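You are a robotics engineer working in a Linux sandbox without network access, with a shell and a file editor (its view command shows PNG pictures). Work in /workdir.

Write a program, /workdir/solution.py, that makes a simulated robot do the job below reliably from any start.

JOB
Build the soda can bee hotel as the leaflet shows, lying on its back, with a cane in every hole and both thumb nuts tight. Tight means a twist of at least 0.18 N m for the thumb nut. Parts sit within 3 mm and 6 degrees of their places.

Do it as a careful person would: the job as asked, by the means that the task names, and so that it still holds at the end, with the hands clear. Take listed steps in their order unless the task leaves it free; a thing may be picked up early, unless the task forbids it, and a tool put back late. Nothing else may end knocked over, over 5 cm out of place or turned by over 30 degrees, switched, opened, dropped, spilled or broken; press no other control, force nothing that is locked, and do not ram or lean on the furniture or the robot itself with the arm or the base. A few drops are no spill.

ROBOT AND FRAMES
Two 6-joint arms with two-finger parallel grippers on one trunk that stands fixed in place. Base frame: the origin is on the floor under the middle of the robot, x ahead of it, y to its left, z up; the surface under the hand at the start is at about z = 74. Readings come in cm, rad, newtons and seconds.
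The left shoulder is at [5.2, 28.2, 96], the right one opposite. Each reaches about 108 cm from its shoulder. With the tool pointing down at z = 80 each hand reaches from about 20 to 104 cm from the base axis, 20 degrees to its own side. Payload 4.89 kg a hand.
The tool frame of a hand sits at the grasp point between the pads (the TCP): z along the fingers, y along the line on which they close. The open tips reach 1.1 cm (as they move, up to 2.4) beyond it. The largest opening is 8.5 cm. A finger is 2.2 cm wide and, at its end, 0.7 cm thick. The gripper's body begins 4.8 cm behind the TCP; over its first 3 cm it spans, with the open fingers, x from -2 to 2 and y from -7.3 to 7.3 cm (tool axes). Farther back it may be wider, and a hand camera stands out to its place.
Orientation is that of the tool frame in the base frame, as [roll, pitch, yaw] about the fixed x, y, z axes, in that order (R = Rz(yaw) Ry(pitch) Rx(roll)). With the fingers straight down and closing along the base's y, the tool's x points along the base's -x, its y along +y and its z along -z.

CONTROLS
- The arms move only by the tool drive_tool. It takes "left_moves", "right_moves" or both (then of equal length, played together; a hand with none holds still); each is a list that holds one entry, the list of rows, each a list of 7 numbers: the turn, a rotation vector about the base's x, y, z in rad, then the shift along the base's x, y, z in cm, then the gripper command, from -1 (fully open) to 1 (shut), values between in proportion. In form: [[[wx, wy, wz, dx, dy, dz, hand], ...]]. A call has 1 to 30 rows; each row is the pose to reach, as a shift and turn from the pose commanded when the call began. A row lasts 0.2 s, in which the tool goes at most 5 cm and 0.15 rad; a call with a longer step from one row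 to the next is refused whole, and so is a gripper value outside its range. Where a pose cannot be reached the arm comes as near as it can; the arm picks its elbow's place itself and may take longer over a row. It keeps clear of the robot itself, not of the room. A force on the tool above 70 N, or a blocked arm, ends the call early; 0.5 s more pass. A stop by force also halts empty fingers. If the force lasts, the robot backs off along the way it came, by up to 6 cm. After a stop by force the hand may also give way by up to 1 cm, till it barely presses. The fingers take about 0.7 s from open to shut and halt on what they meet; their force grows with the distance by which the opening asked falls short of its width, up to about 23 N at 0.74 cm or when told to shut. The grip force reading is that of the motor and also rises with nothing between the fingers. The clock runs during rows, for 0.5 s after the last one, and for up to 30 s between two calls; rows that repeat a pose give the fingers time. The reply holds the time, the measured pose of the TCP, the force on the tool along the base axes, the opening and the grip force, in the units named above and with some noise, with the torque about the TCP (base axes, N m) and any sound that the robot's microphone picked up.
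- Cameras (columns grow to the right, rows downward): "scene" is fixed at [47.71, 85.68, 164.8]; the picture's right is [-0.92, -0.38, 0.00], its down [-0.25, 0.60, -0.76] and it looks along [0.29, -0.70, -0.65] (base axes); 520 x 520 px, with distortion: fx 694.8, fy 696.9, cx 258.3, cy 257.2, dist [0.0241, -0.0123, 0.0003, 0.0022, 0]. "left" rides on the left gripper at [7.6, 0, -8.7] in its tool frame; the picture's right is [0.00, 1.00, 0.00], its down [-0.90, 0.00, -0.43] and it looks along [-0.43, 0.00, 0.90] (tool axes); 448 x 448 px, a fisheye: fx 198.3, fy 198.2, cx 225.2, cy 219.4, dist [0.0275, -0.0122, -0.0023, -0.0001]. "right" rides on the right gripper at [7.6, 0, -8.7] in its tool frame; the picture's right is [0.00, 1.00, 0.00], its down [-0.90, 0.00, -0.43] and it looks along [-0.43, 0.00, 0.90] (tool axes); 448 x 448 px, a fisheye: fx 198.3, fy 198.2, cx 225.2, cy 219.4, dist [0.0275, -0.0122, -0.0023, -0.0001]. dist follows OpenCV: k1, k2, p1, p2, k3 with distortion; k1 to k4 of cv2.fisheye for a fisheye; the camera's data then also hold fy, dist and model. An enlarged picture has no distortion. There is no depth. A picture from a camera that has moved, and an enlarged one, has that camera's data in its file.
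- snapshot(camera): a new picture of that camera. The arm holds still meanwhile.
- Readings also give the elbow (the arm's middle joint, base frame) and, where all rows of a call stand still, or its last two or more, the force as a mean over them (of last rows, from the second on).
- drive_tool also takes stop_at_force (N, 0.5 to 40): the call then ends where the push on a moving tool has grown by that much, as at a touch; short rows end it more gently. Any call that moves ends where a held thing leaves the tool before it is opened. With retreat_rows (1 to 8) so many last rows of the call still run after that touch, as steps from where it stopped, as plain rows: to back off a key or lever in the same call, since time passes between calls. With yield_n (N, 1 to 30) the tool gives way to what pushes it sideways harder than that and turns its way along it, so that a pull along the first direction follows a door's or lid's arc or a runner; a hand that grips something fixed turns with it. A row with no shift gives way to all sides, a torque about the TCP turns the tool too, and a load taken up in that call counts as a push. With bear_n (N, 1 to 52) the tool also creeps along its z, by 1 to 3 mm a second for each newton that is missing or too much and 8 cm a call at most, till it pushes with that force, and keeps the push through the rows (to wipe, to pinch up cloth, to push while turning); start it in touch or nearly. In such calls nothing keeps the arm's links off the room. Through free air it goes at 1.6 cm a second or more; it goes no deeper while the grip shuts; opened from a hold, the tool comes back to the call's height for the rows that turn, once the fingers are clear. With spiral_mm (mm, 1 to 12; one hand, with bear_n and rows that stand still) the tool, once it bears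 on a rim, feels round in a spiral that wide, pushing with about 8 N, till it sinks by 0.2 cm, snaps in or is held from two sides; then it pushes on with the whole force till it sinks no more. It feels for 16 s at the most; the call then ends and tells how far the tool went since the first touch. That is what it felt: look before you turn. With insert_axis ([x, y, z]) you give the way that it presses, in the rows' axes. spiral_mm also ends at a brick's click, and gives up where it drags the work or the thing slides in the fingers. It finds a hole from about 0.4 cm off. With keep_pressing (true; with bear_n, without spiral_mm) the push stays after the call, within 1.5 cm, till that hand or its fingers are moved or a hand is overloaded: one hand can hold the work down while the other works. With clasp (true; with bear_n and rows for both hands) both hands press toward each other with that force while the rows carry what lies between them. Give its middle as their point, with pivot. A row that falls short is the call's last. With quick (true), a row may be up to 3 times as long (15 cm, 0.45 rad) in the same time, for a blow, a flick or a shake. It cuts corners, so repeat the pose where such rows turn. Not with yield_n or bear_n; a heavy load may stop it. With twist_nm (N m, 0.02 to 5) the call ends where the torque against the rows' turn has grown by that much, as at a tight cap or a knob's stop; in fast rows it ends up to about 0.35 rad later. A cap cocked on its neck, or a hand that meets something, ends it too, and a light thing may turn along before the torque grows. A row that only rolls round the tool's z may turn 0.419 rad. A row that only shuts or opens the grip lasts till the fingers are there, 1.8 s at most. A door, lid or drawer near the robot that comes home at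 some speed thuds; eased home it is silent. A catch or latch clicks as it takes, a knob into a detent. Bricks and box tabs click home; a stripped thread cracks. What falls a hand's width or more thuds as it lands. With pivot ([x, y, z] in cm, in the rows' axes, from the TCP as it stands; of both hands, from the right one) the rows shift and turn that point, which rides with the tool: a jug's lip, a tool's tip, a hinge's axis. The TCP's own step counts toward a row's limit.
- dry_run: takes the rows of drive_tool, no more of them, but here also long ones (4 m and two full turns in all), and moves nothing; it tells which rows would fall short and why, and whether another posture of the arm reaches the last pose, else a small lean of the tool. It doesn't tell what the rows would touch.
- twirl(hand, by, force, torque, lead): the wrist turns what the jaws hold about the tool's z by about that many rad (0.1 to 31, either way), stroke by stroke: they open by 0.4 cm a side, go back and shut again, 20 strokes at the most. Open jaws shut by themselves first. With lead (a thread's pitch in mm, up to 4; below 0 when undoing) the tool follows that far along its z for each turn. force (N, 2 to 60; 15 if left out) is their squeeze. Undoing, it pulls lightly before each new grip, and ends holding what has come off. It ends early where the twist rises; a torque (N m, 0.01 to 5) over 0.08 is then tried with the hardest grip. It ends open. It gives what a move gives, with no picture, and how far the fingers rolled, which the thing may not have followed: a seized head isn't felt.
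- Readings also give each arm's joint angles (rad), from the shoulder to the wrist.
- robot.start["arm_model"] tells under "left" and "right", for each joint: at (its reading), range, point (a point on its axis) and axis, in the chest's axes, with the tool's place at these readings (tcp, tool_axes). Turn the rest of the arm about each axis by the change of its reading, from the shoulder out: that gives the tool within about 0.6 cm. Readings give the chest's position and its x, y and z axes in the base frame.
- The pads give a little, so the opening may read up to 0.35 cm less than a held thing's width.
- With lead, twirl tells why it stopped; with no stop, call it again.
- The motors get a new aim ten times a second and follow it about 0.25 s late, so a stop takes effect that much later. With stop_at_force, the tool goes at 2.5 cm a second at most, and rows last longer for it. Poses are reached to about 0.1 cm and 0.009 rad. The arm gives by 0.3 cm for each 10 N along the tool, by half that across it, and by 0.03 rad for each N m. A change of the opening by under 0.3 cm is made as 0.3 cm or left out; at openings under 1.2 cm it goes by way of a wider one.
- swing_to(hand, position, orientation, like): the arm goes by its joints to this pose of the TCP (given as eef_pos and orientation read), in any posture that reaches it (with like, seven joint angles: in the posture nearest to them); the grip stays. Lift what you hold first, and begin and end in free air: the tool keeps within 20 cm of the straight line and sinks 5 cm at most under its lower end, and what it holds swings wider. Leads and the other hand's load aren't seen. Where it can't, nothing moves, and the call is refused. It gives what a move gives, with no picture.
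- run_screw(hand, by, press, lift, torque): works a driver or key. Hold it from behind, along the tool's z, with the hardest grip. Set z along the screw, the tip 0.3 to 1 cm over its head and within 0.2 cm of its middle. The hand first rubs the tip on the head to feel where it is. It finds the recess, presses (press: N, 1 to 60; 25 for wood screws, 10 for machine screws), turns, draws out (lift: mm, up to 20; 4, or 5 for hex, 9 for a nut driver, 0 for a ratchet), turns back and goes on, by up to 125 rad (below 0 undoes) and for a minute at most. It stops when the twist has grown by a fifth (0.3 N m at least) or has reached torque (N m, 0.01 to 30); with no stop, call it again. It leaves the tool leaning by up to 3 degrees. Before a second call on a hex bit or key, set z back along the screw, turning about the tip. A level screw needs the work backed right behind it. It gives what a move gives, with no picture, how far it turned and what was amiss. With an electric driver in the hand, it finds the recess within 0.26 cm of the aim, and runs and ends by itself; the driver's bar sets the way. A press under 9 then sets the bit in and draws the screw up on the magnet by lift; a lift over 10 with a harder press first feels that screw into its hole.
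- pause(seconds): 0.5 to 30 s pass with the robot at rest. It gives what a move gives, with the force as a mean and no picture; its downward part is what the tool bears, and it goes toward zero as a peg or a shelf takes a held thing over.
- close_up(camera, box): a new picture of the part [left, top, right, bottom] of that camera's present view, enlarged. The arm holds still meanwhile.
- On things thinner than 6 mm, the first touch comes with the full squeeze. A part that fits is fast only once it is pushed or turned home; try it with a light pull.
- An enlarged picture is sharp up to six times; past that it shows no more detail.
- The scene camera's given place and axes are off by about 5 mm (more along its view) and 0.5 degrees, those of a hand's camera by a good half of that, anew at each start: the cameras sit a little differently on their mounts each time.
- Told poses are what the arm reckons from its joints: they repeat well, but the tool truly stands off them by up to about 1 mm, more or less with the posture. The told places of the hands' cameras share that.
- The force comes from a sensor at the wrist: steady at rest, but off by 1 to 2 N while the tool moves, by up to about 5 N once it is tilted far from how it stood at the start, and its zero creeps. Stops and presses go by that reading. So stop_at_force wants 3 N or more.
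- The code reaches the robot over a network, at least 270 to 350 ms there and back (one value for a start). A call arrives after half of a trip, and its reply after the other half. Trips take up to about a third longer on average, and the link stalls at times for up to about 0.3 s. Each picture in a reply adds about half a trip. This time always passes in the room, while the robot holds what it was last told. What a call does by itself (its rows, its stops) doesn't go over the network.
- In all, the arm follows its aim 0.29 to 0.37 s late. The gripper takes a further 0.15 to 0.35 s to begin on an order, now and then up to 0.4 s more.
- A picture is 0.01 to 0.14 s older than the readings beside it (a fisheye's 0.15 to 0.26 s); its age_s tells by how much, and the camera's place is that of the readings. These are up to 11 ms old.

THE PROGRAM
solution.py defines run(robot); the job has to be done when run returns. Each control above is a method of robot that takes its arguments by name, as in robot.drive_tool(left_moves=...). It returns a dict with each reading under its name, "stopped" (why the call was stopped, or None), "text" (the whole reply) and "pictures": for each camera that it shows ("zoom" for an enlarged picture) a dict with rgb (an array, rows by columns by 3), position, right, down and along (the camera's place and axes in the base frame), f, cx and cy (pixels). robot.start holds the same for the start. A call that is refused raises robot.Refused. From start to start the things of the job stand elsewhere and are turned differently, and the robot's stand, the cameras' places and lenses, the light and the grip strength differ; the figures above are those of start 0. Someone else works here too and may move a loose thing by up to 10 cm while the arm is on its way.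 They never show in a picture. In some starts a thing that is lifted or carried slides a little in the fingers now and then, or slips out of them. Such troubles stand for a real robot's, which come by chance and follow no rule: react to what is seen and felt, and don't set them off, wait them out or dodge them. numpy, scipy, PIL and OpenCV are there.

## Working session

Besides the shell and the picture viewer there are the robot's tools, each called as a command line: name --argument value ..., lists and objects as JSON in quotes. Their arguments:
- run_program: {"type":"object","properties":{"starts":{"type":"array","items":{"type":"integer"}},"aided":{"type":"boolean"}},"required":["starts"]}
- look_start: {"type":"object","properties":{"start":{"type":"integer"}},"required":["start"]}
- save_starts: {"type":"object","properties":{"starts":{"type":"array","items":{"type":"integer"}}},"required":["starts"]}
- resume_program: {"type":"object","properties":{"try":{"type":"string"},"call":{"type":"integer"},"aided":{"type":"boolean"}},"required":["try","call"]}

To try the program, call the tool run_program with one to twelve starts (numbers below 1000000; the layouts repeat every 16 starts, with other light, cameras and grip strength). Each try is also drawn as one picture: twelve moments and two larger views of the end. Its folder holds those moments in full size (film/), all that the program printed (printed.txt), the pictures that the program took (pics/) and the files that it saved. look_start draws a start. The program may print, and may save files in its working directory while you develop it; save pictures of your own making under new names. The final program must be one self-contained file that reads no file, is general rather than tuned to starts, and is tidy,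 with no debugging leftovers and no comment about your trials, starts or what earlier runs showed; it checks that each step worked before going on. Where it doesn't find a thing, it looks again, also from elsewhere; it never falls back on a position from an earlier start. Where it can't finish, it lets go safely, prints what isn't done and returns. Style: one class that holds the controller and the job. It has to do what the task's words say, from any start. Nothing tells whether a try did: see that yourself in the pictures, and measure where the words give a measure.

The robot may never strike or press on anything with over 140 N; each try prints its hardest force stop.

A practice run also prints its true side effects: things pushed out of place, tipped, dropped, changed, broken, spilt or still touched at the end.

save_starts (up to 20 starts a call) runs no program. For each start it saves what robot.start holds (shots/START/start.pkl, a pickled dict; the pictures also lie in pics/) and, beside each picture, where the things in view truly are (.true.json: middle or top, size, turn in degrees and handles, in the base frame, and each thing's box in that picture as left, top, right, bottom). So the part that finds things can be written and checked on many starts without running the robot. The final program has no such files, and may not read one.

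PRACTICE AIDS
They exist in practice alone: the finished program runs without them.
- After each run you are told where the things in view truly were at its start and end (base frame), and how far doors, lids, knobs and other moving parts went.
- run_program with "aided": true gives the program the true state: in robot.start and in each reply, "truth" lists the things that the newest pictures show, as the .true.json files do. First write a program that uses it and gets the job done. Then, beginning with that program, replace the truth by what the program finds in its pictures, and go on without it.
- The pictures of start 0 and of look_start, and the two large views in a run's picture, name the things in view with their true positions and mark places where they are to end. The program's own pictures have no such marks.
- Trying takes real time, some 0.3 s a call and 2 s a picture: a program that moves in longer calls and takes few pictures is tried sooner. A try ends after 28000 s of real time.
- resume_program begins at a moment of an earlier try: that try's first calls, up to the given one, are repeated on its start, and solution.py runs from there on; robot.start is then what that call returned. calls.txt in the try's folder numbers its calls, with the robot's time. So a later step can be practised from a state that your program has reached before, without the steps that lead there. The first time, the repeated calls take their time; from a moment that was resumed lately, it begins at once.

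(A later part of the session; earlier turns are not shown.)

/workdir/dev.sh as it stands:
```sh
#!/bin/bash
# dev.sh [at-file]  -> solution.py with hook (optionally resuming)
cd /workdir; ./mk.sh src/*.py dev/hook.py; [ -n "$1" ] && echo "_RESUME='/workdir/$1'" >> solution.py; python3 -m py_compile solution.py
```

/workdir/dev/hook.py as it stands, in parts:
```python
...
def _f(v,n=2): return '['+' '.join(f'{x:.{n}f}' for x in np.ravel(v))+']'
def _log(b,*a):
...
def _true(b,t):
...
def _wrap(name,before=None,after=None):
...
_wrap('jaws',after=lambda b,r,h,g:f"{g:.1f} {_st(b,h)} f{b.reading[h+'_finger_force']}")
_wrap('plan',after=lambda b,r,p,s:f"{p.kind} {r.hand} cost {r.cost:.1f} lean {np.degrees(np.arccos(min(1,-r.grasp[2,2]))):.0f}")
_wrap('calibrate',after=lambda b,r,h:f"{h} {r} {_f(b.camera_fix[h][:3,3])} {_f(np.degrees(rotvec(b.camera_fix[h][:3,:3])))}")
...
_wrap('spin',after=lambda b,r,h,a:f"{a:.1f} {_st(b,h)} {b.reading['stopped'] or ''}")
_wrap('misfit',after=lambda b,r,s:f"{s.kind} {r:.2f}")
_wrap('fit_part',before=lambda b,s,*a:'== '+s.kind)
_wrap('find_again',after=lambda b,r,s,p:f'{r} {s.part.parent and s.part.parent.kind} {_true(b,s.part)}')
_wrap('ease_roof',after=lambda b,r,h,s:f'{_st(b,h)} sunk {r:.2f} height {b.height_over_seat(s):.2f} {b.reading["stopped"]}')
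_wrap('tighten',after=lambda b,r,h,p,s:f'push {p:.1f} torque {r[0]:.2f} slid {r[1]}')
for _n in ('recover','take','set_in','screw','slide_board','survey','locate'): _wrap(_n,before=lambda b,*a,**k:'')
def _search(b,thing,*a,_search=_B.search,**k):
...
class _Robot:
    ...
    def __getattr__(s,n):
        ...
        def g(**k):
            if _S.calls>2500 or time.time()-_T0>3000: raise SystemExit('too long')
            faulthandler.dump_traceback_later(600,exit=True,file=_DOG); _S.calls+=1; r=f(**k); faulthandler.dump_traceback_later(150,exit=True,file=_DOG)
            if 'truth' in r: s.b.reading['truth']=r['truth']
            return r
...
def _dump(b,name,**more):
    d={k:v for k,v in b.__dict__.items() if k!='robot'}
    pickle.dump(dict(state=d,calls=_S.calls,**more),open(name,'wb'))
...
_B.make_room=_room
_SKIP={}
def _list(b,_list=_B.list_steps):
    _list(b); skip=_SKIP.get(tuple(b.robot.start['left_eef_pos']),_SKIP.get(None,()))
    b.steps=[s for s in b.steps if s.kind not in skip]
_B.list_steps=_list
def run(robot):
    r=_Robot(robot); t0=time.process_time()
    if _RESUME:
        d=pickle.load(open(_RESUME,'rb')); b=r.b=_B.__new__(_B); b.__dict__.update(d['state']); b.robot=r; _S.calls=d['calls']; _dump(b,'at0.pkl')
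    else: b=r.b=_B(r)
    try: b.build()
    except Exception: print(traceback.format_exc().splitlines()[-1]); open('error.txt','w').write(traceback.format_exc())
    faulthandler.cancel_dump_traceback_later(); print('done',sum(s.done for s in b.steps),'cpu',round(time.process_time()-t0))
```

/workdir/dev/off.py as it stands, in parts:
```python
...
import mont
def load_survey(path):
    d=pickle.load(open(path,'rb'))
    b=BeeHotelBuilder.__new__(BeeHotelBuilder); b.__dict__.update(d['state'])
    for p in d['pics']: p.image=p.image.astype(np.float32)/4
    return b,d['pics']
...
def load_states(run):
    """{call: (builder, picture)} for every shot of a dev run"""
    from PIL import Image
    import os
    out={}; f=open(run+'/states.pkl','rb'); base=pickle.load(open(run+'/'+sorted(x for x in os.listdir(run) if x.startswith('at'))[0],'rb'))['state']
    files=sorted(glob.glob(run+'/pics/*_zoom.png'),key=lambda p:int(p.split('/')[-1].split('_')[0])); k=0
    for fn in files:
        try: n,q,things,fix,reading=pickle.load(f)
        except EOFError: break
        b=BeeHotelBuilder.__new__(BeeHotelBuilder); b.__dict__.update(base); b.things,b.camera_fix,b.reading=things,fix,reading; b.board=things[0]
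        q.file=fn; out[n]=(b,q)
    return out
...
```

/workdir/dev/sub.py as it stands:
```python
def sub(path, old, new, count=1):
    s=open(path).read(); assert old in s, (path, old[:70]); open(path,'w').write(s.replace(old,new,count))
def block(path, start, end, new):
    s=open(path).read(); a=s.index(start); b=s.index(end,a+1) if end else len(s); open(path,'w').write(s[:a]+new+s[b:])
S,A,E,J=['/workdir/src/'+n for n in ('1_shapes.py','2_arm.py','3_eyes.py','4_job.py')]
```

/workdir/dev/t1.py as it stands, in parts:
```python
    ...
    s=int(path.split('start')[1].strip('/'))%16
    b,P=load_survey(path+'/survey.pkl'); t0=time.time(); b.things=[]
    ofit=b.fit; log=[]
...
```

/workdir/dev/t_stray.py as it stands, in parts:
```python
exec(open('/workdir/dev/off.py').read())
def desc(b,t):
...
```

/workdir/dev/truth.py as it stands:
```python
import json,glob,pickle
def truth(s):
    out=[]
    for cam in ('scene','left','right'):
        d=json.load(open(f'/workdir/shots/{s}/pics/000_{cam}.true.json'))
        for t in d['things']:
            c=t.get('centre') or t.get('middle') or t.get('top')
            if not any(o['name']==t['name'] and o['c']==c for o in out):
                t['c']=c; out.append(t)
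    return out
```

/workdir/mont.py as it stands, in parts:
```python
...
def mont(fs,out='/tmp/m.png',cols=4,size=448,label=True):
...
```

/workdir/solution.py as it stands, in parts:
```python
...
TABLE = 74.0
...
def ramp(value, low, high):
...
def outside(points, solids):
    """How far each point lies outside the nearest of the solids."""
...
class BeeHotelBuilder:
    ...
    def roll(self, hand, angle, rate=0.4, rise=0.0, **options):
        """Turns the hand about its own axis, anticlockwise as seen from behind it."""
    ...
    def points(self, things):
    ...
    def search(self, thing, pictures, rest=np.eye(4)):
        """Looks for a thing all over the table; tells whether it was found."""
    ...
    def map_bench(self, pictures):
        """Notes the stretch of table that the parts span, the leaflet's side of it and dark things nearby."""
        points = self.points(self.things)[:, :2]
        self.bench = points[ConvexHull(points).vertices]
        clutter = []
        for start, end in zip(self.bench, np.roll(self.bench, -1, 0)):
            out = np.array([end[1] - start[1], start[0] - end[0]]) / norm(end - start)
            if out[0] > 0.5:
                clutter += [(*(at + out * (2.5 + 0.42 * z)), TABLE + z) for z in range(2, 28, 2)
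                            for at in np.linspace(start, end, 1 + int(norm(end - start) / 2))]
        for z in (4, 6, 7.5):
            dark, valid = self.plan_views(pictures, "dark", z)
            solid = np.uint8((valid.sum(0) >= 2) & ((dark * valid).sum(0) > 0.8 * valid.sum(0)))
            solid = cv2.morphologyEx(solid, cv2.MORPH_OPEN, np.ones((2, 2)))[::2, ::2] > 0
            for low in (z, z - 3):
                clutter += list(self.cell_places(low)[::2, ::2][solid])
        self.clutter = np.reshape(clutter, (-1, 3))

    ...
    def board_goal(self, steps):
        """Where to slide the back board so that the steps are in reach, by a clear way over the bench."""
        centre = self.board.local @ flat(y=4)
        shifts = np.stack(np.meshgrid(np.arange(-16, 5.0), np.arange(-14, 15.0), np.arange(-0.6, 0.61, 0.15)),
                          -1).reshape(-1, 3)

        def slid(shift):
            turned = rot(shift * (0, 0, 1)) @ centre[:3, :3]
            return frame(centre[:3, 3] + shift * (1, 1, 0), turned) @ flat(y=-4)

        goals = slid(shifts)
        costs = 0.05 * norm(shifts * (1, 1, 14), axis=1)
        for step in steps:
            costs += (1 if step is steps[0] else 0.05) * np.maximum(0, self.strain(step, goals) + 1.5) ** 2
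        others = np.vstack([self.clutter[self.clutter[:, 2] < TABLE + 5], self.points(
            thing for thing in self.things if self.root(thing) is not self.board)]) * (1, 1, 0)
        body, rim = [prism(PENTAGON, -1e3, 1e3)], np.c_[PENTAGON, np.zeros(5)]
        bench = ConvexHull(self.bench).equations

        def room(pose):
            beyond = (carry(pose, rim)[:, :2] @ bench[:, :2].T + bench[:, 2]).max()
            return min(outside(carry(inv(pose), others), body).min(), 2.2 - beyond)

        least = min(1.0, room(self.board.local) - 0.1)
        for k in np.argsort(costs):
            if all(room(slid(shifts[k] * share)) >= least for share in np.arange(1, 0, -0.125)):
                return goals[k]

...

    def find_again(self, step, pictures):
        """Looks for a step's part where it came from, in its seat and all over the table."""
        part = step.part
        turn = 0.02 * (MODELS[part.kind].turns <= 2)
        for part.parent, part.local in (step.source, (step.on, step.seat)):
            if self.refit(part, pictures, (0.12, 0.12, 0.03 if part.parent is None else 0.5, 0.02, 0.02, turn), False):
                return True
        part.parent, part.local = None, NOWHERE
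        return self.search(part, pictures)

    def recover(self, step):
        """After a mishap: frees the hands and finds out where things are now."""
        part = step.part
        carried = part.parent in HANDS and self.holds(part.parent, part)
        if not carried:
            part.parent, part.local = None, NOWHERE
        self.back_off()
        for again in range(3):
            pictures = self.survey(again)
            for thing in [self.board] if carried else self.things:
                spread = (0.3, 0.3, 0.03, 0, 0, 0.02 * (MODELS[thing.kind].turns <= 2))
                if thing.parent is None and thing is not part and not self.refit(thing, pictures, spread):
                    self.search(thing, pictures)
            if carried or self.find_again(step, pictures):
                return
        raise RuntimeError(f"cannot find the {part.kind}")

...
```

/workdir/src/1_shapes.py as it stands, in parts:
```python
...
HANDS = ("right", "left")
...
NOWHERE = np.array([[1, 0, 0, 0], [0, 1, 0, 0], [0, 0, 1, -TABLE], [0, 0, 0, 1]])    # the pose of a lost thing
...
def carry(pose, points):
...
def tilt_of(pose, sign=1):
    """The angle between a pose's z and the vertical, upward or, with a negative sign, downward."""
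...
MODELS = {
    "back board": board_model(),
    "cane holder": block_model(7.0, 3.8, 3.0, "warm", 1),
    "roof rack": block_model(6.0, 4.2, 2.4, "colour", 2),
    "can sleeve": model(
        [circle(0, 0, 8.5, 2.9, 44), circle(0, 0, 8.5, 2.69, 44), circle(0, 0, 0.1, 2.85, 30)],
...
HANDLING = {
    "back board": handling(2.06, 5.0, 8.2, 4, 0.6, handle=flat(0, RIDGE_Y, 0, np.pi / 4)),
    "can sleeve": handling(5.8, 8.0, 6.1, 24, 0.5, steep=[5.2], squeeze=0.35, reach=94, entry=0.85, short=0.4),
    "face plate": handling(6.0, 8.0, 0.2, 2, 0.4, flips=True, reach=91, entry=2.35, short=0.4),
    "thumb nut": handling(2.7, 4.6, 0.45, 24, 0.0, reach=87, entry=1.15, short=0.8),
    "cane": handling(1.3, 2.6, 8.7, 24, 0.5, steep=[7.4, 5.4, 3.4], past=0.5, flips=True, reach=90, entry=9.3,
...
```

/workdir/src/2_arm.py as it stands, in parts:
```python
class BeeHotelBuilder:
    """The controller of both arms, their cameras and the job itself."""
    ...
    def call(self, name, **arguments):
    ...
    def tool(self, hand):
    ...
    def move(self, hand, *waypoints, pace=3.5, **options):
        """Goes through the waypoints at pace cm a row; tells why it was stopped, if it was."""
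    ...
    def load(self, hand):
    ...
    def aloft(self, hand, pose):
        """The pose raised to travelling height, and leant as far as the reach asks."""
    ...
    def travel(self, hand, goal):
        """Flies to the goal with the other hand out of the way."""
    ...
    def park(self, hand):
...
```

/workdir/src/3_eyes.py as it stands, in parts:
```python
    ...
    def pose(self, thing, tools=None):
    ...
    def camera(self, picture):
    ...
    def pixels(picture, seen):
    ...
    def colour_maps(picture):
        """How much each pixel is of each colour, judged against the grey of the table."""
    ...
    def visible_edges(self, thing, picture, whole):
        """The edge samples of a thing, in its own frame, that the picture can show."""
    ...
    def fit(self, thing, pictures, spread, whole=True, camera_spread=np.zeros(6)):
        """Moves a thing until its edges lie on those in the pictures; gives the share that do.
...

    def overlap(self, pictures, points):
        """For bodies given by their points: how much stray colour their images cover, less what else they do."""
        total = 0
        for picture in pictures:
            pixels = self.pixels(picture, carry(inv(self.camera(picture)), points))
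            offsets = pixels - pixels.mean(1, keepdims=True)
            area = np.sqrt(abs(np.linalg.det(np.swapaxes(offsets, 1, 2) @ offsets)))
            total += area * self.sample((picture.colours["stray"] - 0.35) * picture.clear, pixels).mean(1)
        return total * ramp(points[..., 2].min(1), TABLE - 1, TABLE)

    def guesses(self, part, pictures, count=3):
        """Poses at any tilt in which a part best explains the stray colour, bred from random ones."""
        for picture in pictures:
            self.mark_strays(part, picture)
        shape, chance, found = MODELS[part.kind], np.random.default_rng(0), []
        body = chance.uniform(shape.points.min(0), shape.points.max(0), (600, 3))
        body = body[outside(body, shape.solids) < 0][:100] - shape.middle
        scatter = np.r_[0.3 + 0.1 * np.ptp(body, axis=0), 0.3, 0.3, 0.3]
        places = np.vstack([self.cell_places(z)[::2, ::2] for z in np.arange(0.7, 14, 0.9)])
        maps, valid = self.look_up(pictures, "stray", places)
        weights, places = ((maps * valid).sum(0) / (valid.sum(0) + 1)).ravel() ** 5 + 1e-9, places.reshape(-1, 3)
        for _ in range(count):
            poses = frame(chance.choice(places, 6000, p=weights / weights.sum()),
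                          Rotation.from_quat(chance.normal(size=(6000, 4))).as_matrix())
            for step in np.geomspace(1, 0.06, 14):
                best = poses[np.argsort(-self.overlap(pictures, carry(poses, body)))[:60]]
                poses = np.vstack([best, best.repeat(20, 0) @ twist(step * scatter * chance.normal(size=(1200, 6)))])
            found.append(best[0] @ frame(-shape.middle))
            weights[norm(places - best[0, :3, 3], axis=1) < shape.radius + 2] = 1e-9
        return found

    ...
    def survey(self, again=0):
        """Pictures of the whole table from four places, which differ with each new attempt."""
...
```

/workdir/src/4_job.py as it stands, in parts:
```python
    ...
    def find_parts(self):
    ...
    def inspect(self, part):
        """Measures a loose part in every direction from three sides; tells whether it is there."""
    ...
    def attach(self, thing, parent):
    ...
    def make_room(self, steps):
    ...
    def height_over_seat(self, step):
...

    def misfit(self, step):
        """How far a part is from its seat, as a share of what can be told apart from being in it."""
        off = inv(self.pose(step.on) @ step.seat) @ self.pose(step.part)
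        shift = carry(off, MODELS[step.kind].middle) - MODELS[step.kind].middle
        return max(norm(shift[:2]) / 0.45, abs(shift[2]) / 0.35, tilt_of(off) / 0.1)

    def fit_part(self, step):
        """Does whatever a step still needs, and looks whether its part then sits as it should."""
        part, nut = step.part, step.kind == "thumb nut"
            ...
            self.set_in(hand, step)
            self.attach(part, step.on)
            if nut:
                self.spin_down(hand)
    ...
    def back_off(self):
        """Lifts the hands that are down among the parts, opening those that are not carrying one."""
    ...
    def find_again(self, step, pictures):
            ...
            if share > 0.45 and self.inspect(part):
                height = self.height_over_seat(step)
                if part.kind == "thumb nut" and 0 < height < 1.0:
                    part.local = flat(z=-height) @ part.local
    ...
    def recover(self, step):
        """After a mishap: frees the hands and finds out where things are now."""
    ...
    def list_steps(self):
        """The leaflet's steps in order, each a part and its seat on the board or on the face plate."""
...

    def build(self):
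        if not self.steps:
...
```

View /tmp/m.png

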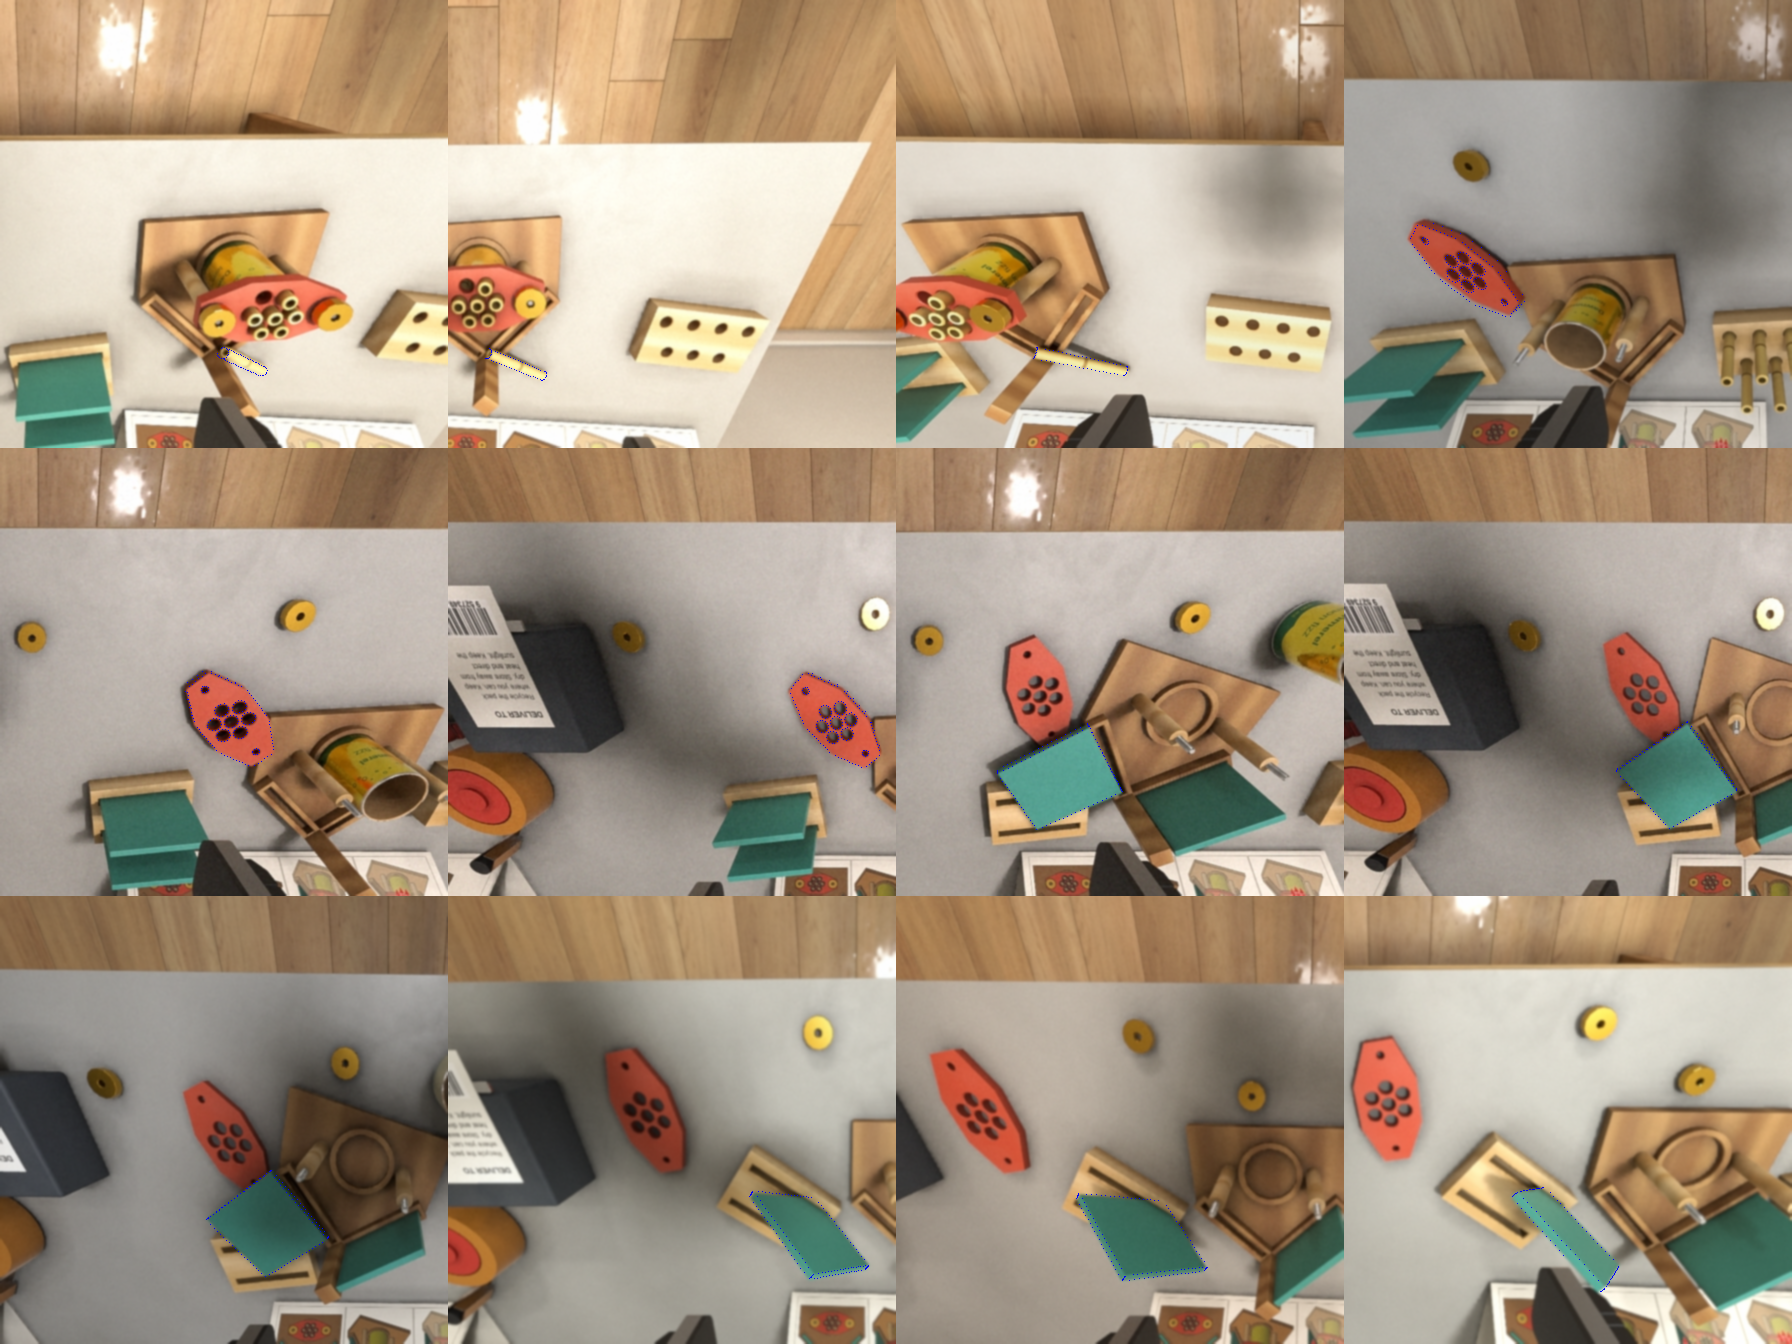

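```bash
cd /workdir; python3 - <<'E'
exec(open('/workdir/dev/sub.py').read())
sub(J,'''    def misfit(self, step):
''','''    def misfit(self, step, high=0.35):
''')
sub(J,"abs(shift[2]) / 0.35, tilt_of(off) / 0.1)","-shift[2] / 0.35, shift[2] / high, tilt_of(off) / 0.1)")
block(J,'''                height = self.height_over_seat(step)
''','''                    self.attach(part, step.on)
                return True''','''                if self.misfit(step, 1.0 if part.kind == "thumb nut" else 0.35) <= 1:
''')
block(J,'    def build(self):',None,'''    def do_step(self, step):
        """Works at a step until it is done, finding out how things stand after each mishap."""
        for attempt in range(6):
            try:
                if attempt:
                    self.recover(step)
                self.make_room([other for other in self.steps if not other.done])
                self.fit_part(step)
                step.done = True
                return
            except (RuntimeError, self.robot.Refused) as mishap:
                print(mishap)
        raise RuntimeError(f"the {step.kind} could not be fitted")

    def let_go(self):
        """Puts a part that is still held back where it was taken from, and takes the hands away."""
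        for step in self.steps:
            hand = step.part.parent
            if hand in HANDS:
                self.travel(hand, self.aloft(hand, step.source.tool))
                self.move(hand, step.source.tool, pace=0.4, stop_at_force=5)
                step.part.parent, step.part.local = None, NOWHERE
        self.back_off()
        for hand in HANDS:
            self.park(hand)

    def build(self):
        try:
            self.find_parts()
            self.list_steps()
            for step in self.steps:
                self.do_step(step)
            print("the bee hotel is built")
        except (RuntimeError, self.robot.Refused) as mishap:
            left = ", ".join(step.kind for step in self.steps if not step.done)
            print(f"{mishap}; not done: {left or 'the whole job'}")
        self.let_go()


def run(robot):
    BeeHotelBuilder(robot).build()
''')
H='/workdir/dev/hook.py'
sub(H,"_wrap('misfit',after=lambda b,r,s:","_wrap('misfit',after=lambda b,r,s,*a:")
sub(H,'''lean {np.degrees(np.arccos(min(1,-r.grasp[2,2]))):.0f}")''','''lean {-np.degrees(np.arcsin(r.grasp[2,0])):.0f} at{_f(r.grasp[:3,3],1)} flip {r.flip[2,2]<0} toolz{_f((b.pose(p)@r.flip@r.grasp)[:3,2])}")''')
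sub(H,"{s.part.parent and s.part.parent.kind} {_true(b,s.part)}')","{s.part.parent and s.part.parent.kind} at{_f(carry(b.pose(s.part),MODELS[s.kind].middle),1)} axis{_f(b.pose(s.part)[:3,2])} {_true(b,s.part)}')")
sub(H,"for _n in ('recover',","for _n in ('inspect','recover',")
sub(H,"; b.robot=r; _S.calls=d['calls'];","; b.robot=r; b.find_parts=b.list_steps=lambda:None; _S.calls=d['calls'];")
sub(H,"_SKIP={}\n","""_SKIP={}
def _do(b,s,_do=_B.do_step):
    if not s.done: _do(b,s)
_B.do_step=_do
""")
sub(H,"_S.calls>2500 or time.time()-_T0>3000","_S.calls>2500 or time.time()-_T0>3600")
E
cat > dev/inject.py <<'E'

# ---- drop injection (development only): _PLAN = [(kind, index, drops), ...]
_I=SimpleNamespace(left=None,drops=0,rng=None)
def _list2(b,_list=_B.list_steps):
    _list(b); out=[]
    seed=int(abs(sum(b.robot.start['left_eef_pos'])*1000+b.things[0].local[0,3]*1e4)); _I.rng=np.random.default_rng(seed)
    for kind,i,drops in _PLAN(_I.rng):
        s=[s for s in b.steps if s.kind==kind][i]; s.drops=drops; out.append(s)
    b.steps=out
_B.list_steps=_list2
def _pick(b,s,_pick=_B.pick_up):
    _I.rng=_I.rng or np.random.default_rng(_S.calls)
    _I.left=None
    if getattr(s,'drops',0)>0: s.drops-=1; _I.left=int(_I.rng.integers(4,24))
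    _pick(b,s)
_B.pick_up=_pick
def _drive(b,hand,rows,_drive=_B.drive,**o):
    part=b.load(hand)
    if _I.left is None or not part: return _drive(b,hand,rows,**o)
    if _I.left>=len(rows) and not o: _I.left-=len(rows); return _drive(b,hand,rows,**o)
    k=0 if o else _I.left; _I.left=None; way=HANDLING[part.kind]
    rows=[np.zeros(6)]*4 if o else (list(rows)+[rows[-1]]*4)[:k+4]
    b.call('drive_tool',**{hand+'_moves':[[[*map(float,r),b.grip[hand] if i<k else 1-(way.width+.7)/4.25] for i,r in enumerate(rows)]]})
    _log(b,'DROP',part.kind,_f(b.tool(hand)[:3,3],1)); b.call('pause',seconds=.8); _drive(b,hand,[np.zeros(6)]*2)
    return 'held thing left'
_B.drive=_drive
def _do2(b,s,_do=_B.do_step):
    n=[0]; rec=b.recover
    def once(step):
        n[0]+=1
        if n[0]>_TRIES: raise ValueError('given up')
        rec(step)
    b.recover=once; dump=globals()['_dump']
    def d(b,name,**m):
        r=b.__dict__.pop('recover'); dump(b,name,**m); b.recover=r
    globals()['_dump']=d
    try: _do(b,s); _log(b,'RESULT',s.kind,'ok',n[0])
    except (RuntimeError,ValueError) as e:
        if isinstance(e,ValueError) and 'given up' not in str(e): raise
        _log(b,'RESULT',s.kind,'FAILED',n[0]); b.let_go(); s.done=True
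    finally: del b.recover; globals()['_dump']=dump
_B.do_step=_do2
_TRIES=2
E
sed -i "s/if k!='robot'}/if k not in('robot','find_parts','list_steps')}/" dev/hook.py
cat > dev/t_up.py <<'E'
exec(open('/workdir/dev/off.py').read())
for run in sorted(glob.glob('runs/023_*'))[:8]:
    b,P=load_survey(run+'/survey.pkl'); out=[]
    for t in b.things:
        if t.parent is None and MODELS[t.kind].tint:
            old=t.local; t.local=NOWHERE; m=MODELS[t.kind].middle; r=[]
            for t.local in b.guesses(t,P):
                s=b.fit(t,P,np.repeat([.3,.3/MODELS[t.kind].radius],3)); r.append((s,norm(carry(t.local,m)-carry(old,m)),np.degrees(tilt_of(t.local))))
            t.local=old; out.append(t.kind[:3]+' '+' '.join(f'{s:.2f}/{e:.1f}/{a:.0f}' for s,e,a in r))
    print(run[-7:],' | '.join(out),flush=True)
E
timeout 550 python3 dev/t_up.py
```

```text
start27 fac 0.84/0.0/4 0.36/31.5/131 0.44/2.8/43 | can 0.76/33.7/44 0.68/35.8/140 0.67/37.0/51 | thu 0.78/0.0/169 0.90/41.8/138 0.90/42.1/137 | thu 0.88/0.1/3 0.92/33.0/121 0.91/33.6/137
start28 fac 0.76/0.3/171 0.29/5.6/64 0.37/28.7/134 | can 0.63/0.3/177 0.59/36.2/116 0.68/37.7/131 | thu 0.79/0.2/6 0.78/0.1/174 0.78/0.1/174 | thu 0.73/0.1/171 0.86/29.4/138 0.86/29.5/138
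start29 fac 0.85/0.0/160 0.51/4.2/152 0.28/9.3/148 | can 0.32/1.2/140 0.82/40.0/126 0.57/31.4/27 | thu 0.82/0.3/21 0.89/0.1/13 0.58/35.0/47 | thu 0.86/0.0/0 0.58/37.8/45 0.61/33.4/51
start32 fac 0.91/0.1/168 0.33/4.1/12 0.22/10.7/134 | can 0.49/1.0/3 0.67/44.2/54 0.38/80.2/46 | thu 0.98/0.1/2 0.81/40.1/135 0.90/40.5/137 | thu 0.92/0.0/2 0.88/37.2/136 0.64/37.8/45
start33 fac 0.98/0.0/1 0.54/2.9/147 0.31/7.5/111 | can 0.34/58.2/72 0.37/4.8/101 0.30/55.6/127 | thu 0.91/0.0/2 0.92/0.0/2 0.91/0.0/2 | thu 0.86/0.4/153 0.88/0.4/153 0.86/0.1/5
start34 fac 0.91/0.1/3 0.48/3.4/138 0.31/54.2/85 | can 0.25/1.5/139 0.65/37.5/30 0.58/39.2/74 | thu 0.88/0.2/153 0.89/27.4/138 0.58/27.0/45 | thu 0.80/0.1/8 0.75/33.7/139 0.80/34.1/141
start35 fac 0.79/0.1/153 0.50/4.6/116 0.42/33.9/127 | can 0.57/0.4/174 0.73/43.1/54 0.30/81.2/122 | thu 0.77/0.4/28 0.54/54.9/89 0.28/21.7/58 | thu 0.76/0.3/170 0.78/0.5/159 0.73/0.3/153
start36 fac 0.99/0.0/0 0.42/5.4/118 0.28/33.0/82 | can 0.50/1.1/157 0.69/35.3/128 0.86/35.2/60 | thu 0.80/0.3/154 0.65/46.0/40 0.86/0.0/2 | thu 0.89/0.0/6 0.73/32.0/96 0.61/32.9/42
```

```bash
cd /workdir; cat > /tmp/a.py <<'E'
exec(open('/workdir/dev/off.py').read())
ims=[]
for run in ('023_start27','023_start33','023_start34','023_start29'):
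    b,P=load_survey('runs/'+run+'/survey.pkl'); t=[t for t in b.things if t.kind=='can sleeve'][0]
    for p in sorted(P,key=lambda p:-len(b.visible_edges(t,p,False)))[:3]:
        u,v=b.pixels(p,carry(inv(b.camera(p))@t.local,MODELS[t.kind].middle)).astype(int)
        for im in (p.image,np.dstack([b.colour_maps(p)['yellow']*255]*3)):
            ims.append(np.ascontiguousarray(np.pad(im.clip(0,255).astype(np.uint8),((90,90),(90,90),(0,0)))[v:v+180,u:u+180]))
mont.mont(ims,cols=6,size=270)
E
timeout 300 python3 /tmp/a.py
```

```text
(no output)
```

View /tmp/m.png

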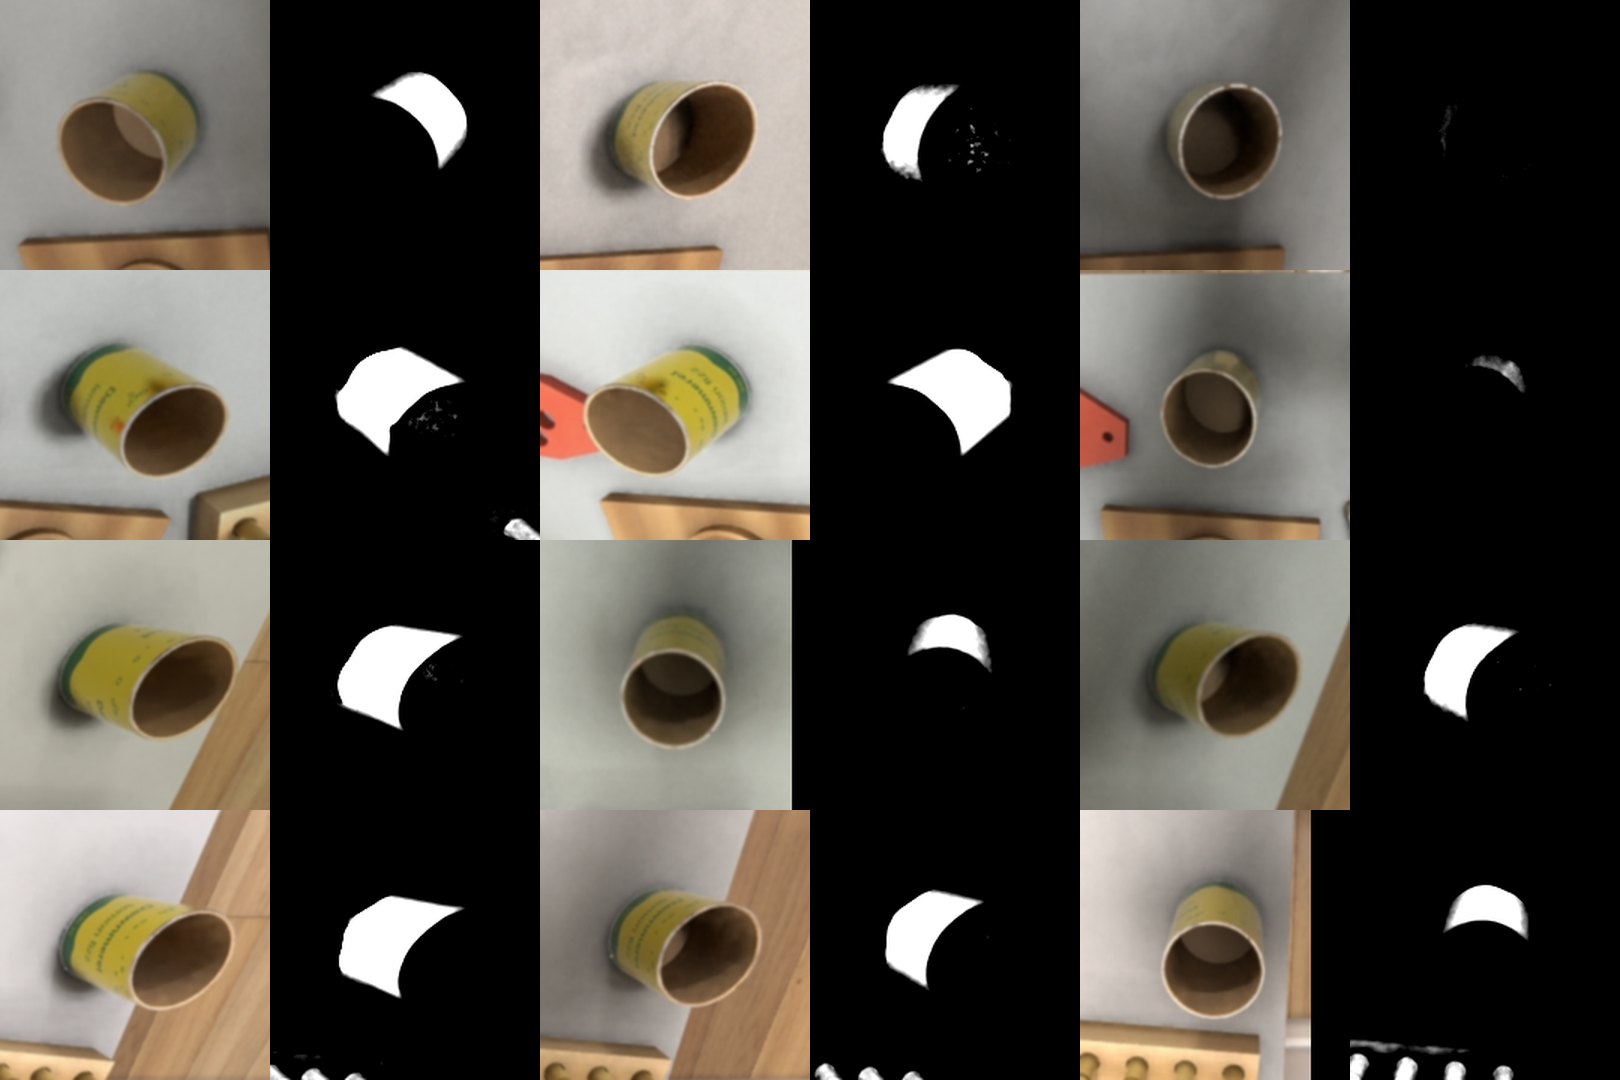

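```bash
cd /workdir; python3 - <<'E'
exec(open('/workdir/dev/sub.py').read())
sub(E,'''    def overlap(self, pictures, points):''','''    def beyond_bench(self, points):
        """How far points lie outside the stretch of table that the parts spanned at the start."""
        return (points[..., :2] @ self.bench[:, :2].T + self.bench[:, 2]).max(-1)

    def nearness(self, points):
        return 1 / (1 + (self.beyond_bench(points).clip(0) / 12) ** 2)

    def overlap(self, pictures, points):''')
sub(E,"return total * ramp(points[..., 2].min(1), TABLE - 1, TABLE)","return total * ramp(points[..., 2].min(1), TABLE - 1, TABLE) * self.nearness(points.mean(1))")
sub(E,'''        weights, places = ((maps * valid).sum(0) / (valid.sum(0) + 1)).ravel() ** 5 + 1e-9, places.reshape(-1, 3)
''','''        weights = (((maps * valid).sum(0) / (valid.sum(0) + 1)) ** 5 * self.nearness(places)).ravel() + 1e-9
        places = places.reshape(-1, 3)
''')
sub(J,'''        self.bench = points[ConvexHull(points).vertices]
        clutter = []
        for start, end in zip(self.bench, np.roll(self.bench, -1, 0)):''','''        hull, clutter = ConvexHull(points), []
        self.bench = hull.equations
        for start, end in zip(points[hull.vertices], points[np.roll(hull.vertices, -1)]):''')
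sub(J,'''        bench = ConvexHull(self.bench).equations

        def room(pose):
            beyond = (carry(pose, rim)[:, :2] @ bench[:, :2].T + bench[:, 2]).max()
            return min(outside(carry(inv(pose), others), body).min(), 2.2 - beyond)
''','''
        def room(pose):
            return min(outside(carry(inv(pose), others), body).min(), 2.2 - self.beyond_bench(carry(pose, rim)).max())
''')
block(J,'    def find_again(','    def recover(','''    def find_again(self, step, pictures):
        """Looks for a step's part in its seat, where it came from and wherever it may have got to."""
        part, shape, options = step.part, MODELS[step.kind], []
        upright = [self.pose(step.on) @ step.seat, self.pose(step.source)]
        if shape.around is not None and self.search(part, pictures):
            upright.append(part.local)
        for slack, bonus, poses in ((0.1, 0.1, upright), (0.3, 0.0, self.guesses(part, pictures))):
            for part.local in poses:
                share = self.fit(part, pictures, np.repeat([slack, slack / shape.radius], 3))
                if share > 0.45:
                    options.append((share * self.nearness(part.local[:3, 3]) + bonus, part.local))
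        for _, part.local in sorted(options, key=lambda option: -option[0])[:3]:
            if self.inspect(part):
                if self.misfit(step, 1.0 if part.kind == "thumb nut" else 0.35) <= 1:
                    self.attach(part, step.on)
                return True
        part.local = NOWHERE
        return False

''')
sub('/workdir/dev/off.py',"def load_survey(path):","""def _fixb(b):
    if b.bench is not None and b.bench.shape[1]==2: b.bench=ConvexHull(b.bench).equations
def load_survey(path):""")
sub('/workdir/dev/off.py',"b.__dict__.update(d['state'])\n","b.__dict__.update(d['state']); _fixb(b)\n")
sub('/workdir/dev/off.py',"b.board=things[0]\n","b.board=things[0]; _fixb(b)\n")
E
timeout 200 python3 dev/t_stray.py | grep -v time; ./dev.sh; cat dev/inject.py >> solution.py; cat >> solution.py <<'E'
_PLAN=lambda r:[('can sleeve',0,0),('face plate',0,0),('cane',0,1),('cane',1,1),('cane',2,1)]
E
python3 -m pyflakes solution.py 2>&1 | head; python3 -m py_compile solution.py
```

```text
023_start38 8 [88.4, -1.0, 76.5] 68
   [88.  -1.1 76.8] tilt 111 -> [88.1 -1.1 76.5] tilt 111 0.87 0.4
   [84.1 23.  76.4] tilt 101 -> [84.7 23.3 76.2] tilt 94 0.0 0.1
   [88.  -0.9 76.7] tilt 71 -> [88.1 -1.1 76.6] tilt 68 0.86 0.2
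  plan left 4.2 lean 1.2 at [-1.9  1.1  7.4] tool z [ 0.   -0.78 -0.62] 1.9
023_start27 8 [76.5, -5.0, 75.4] 9
   [76.4 -5.1 75.6] tilt 16 -> [76.7 -5.  75.2] tilt 9 0.9 0.5
   [75.5 -4.6 77.3] tilt 148 -> [76.6 -5.  75.4] tilt 158 0.73 0.2
   [75.2 -4.4 79.1] tilt 166 -> [76.1 -4.9 78.1] tilt 160 0.47 0.2
  plan right 1.1 lean 0.4 at [-0.5  0.   2.5] tool z [ 0.3   0.41 -0.86] 0.0
022_start27 8 [83.3, -11.5, 77.1] 93
   [ 83.2 -11.5  77. ] tilt 89 -> [ 83.2 -11.5  77.1] tilt 88 0.76 0.4
   [ 80.1 -10.6  81.2] tilt 139 -> [ 80.4 -10.4  80.7] tilt 142 0.4 0.3
   [79.  -8.6 83.4] tilt 120 -> [79.  -7.7 83.5] tilt 122 0.32 0.2
  plan right 101.6 lean -0.0 at [0.  0.  9.7] tool z [ 0.56 -0.83 -0.04] 0.0
022_start28 8 [81.0, -9.5, 81.8] 46
   [80.5 -9.6 82.7] tilt 130 -> [80.8 -9.4 81.9] tilt 133 0.88 0.5
   [ 83.4 -11.6  78.8] tilt 86 -> [ 83.3 -11.1  78.6] tilt 84 0.26 0.2
   [ 83.5 -11.6  78.5] tilt 78 -> [ 84.1 -11.3  78.7] tilt 79 0.27 0.2
  plan right 4.8 lean 0.6 at [-2.8  0.   9.3] tool z [-0.12 -0.17 -0.98] 0.0
python3.13: No module named pyflakes
```

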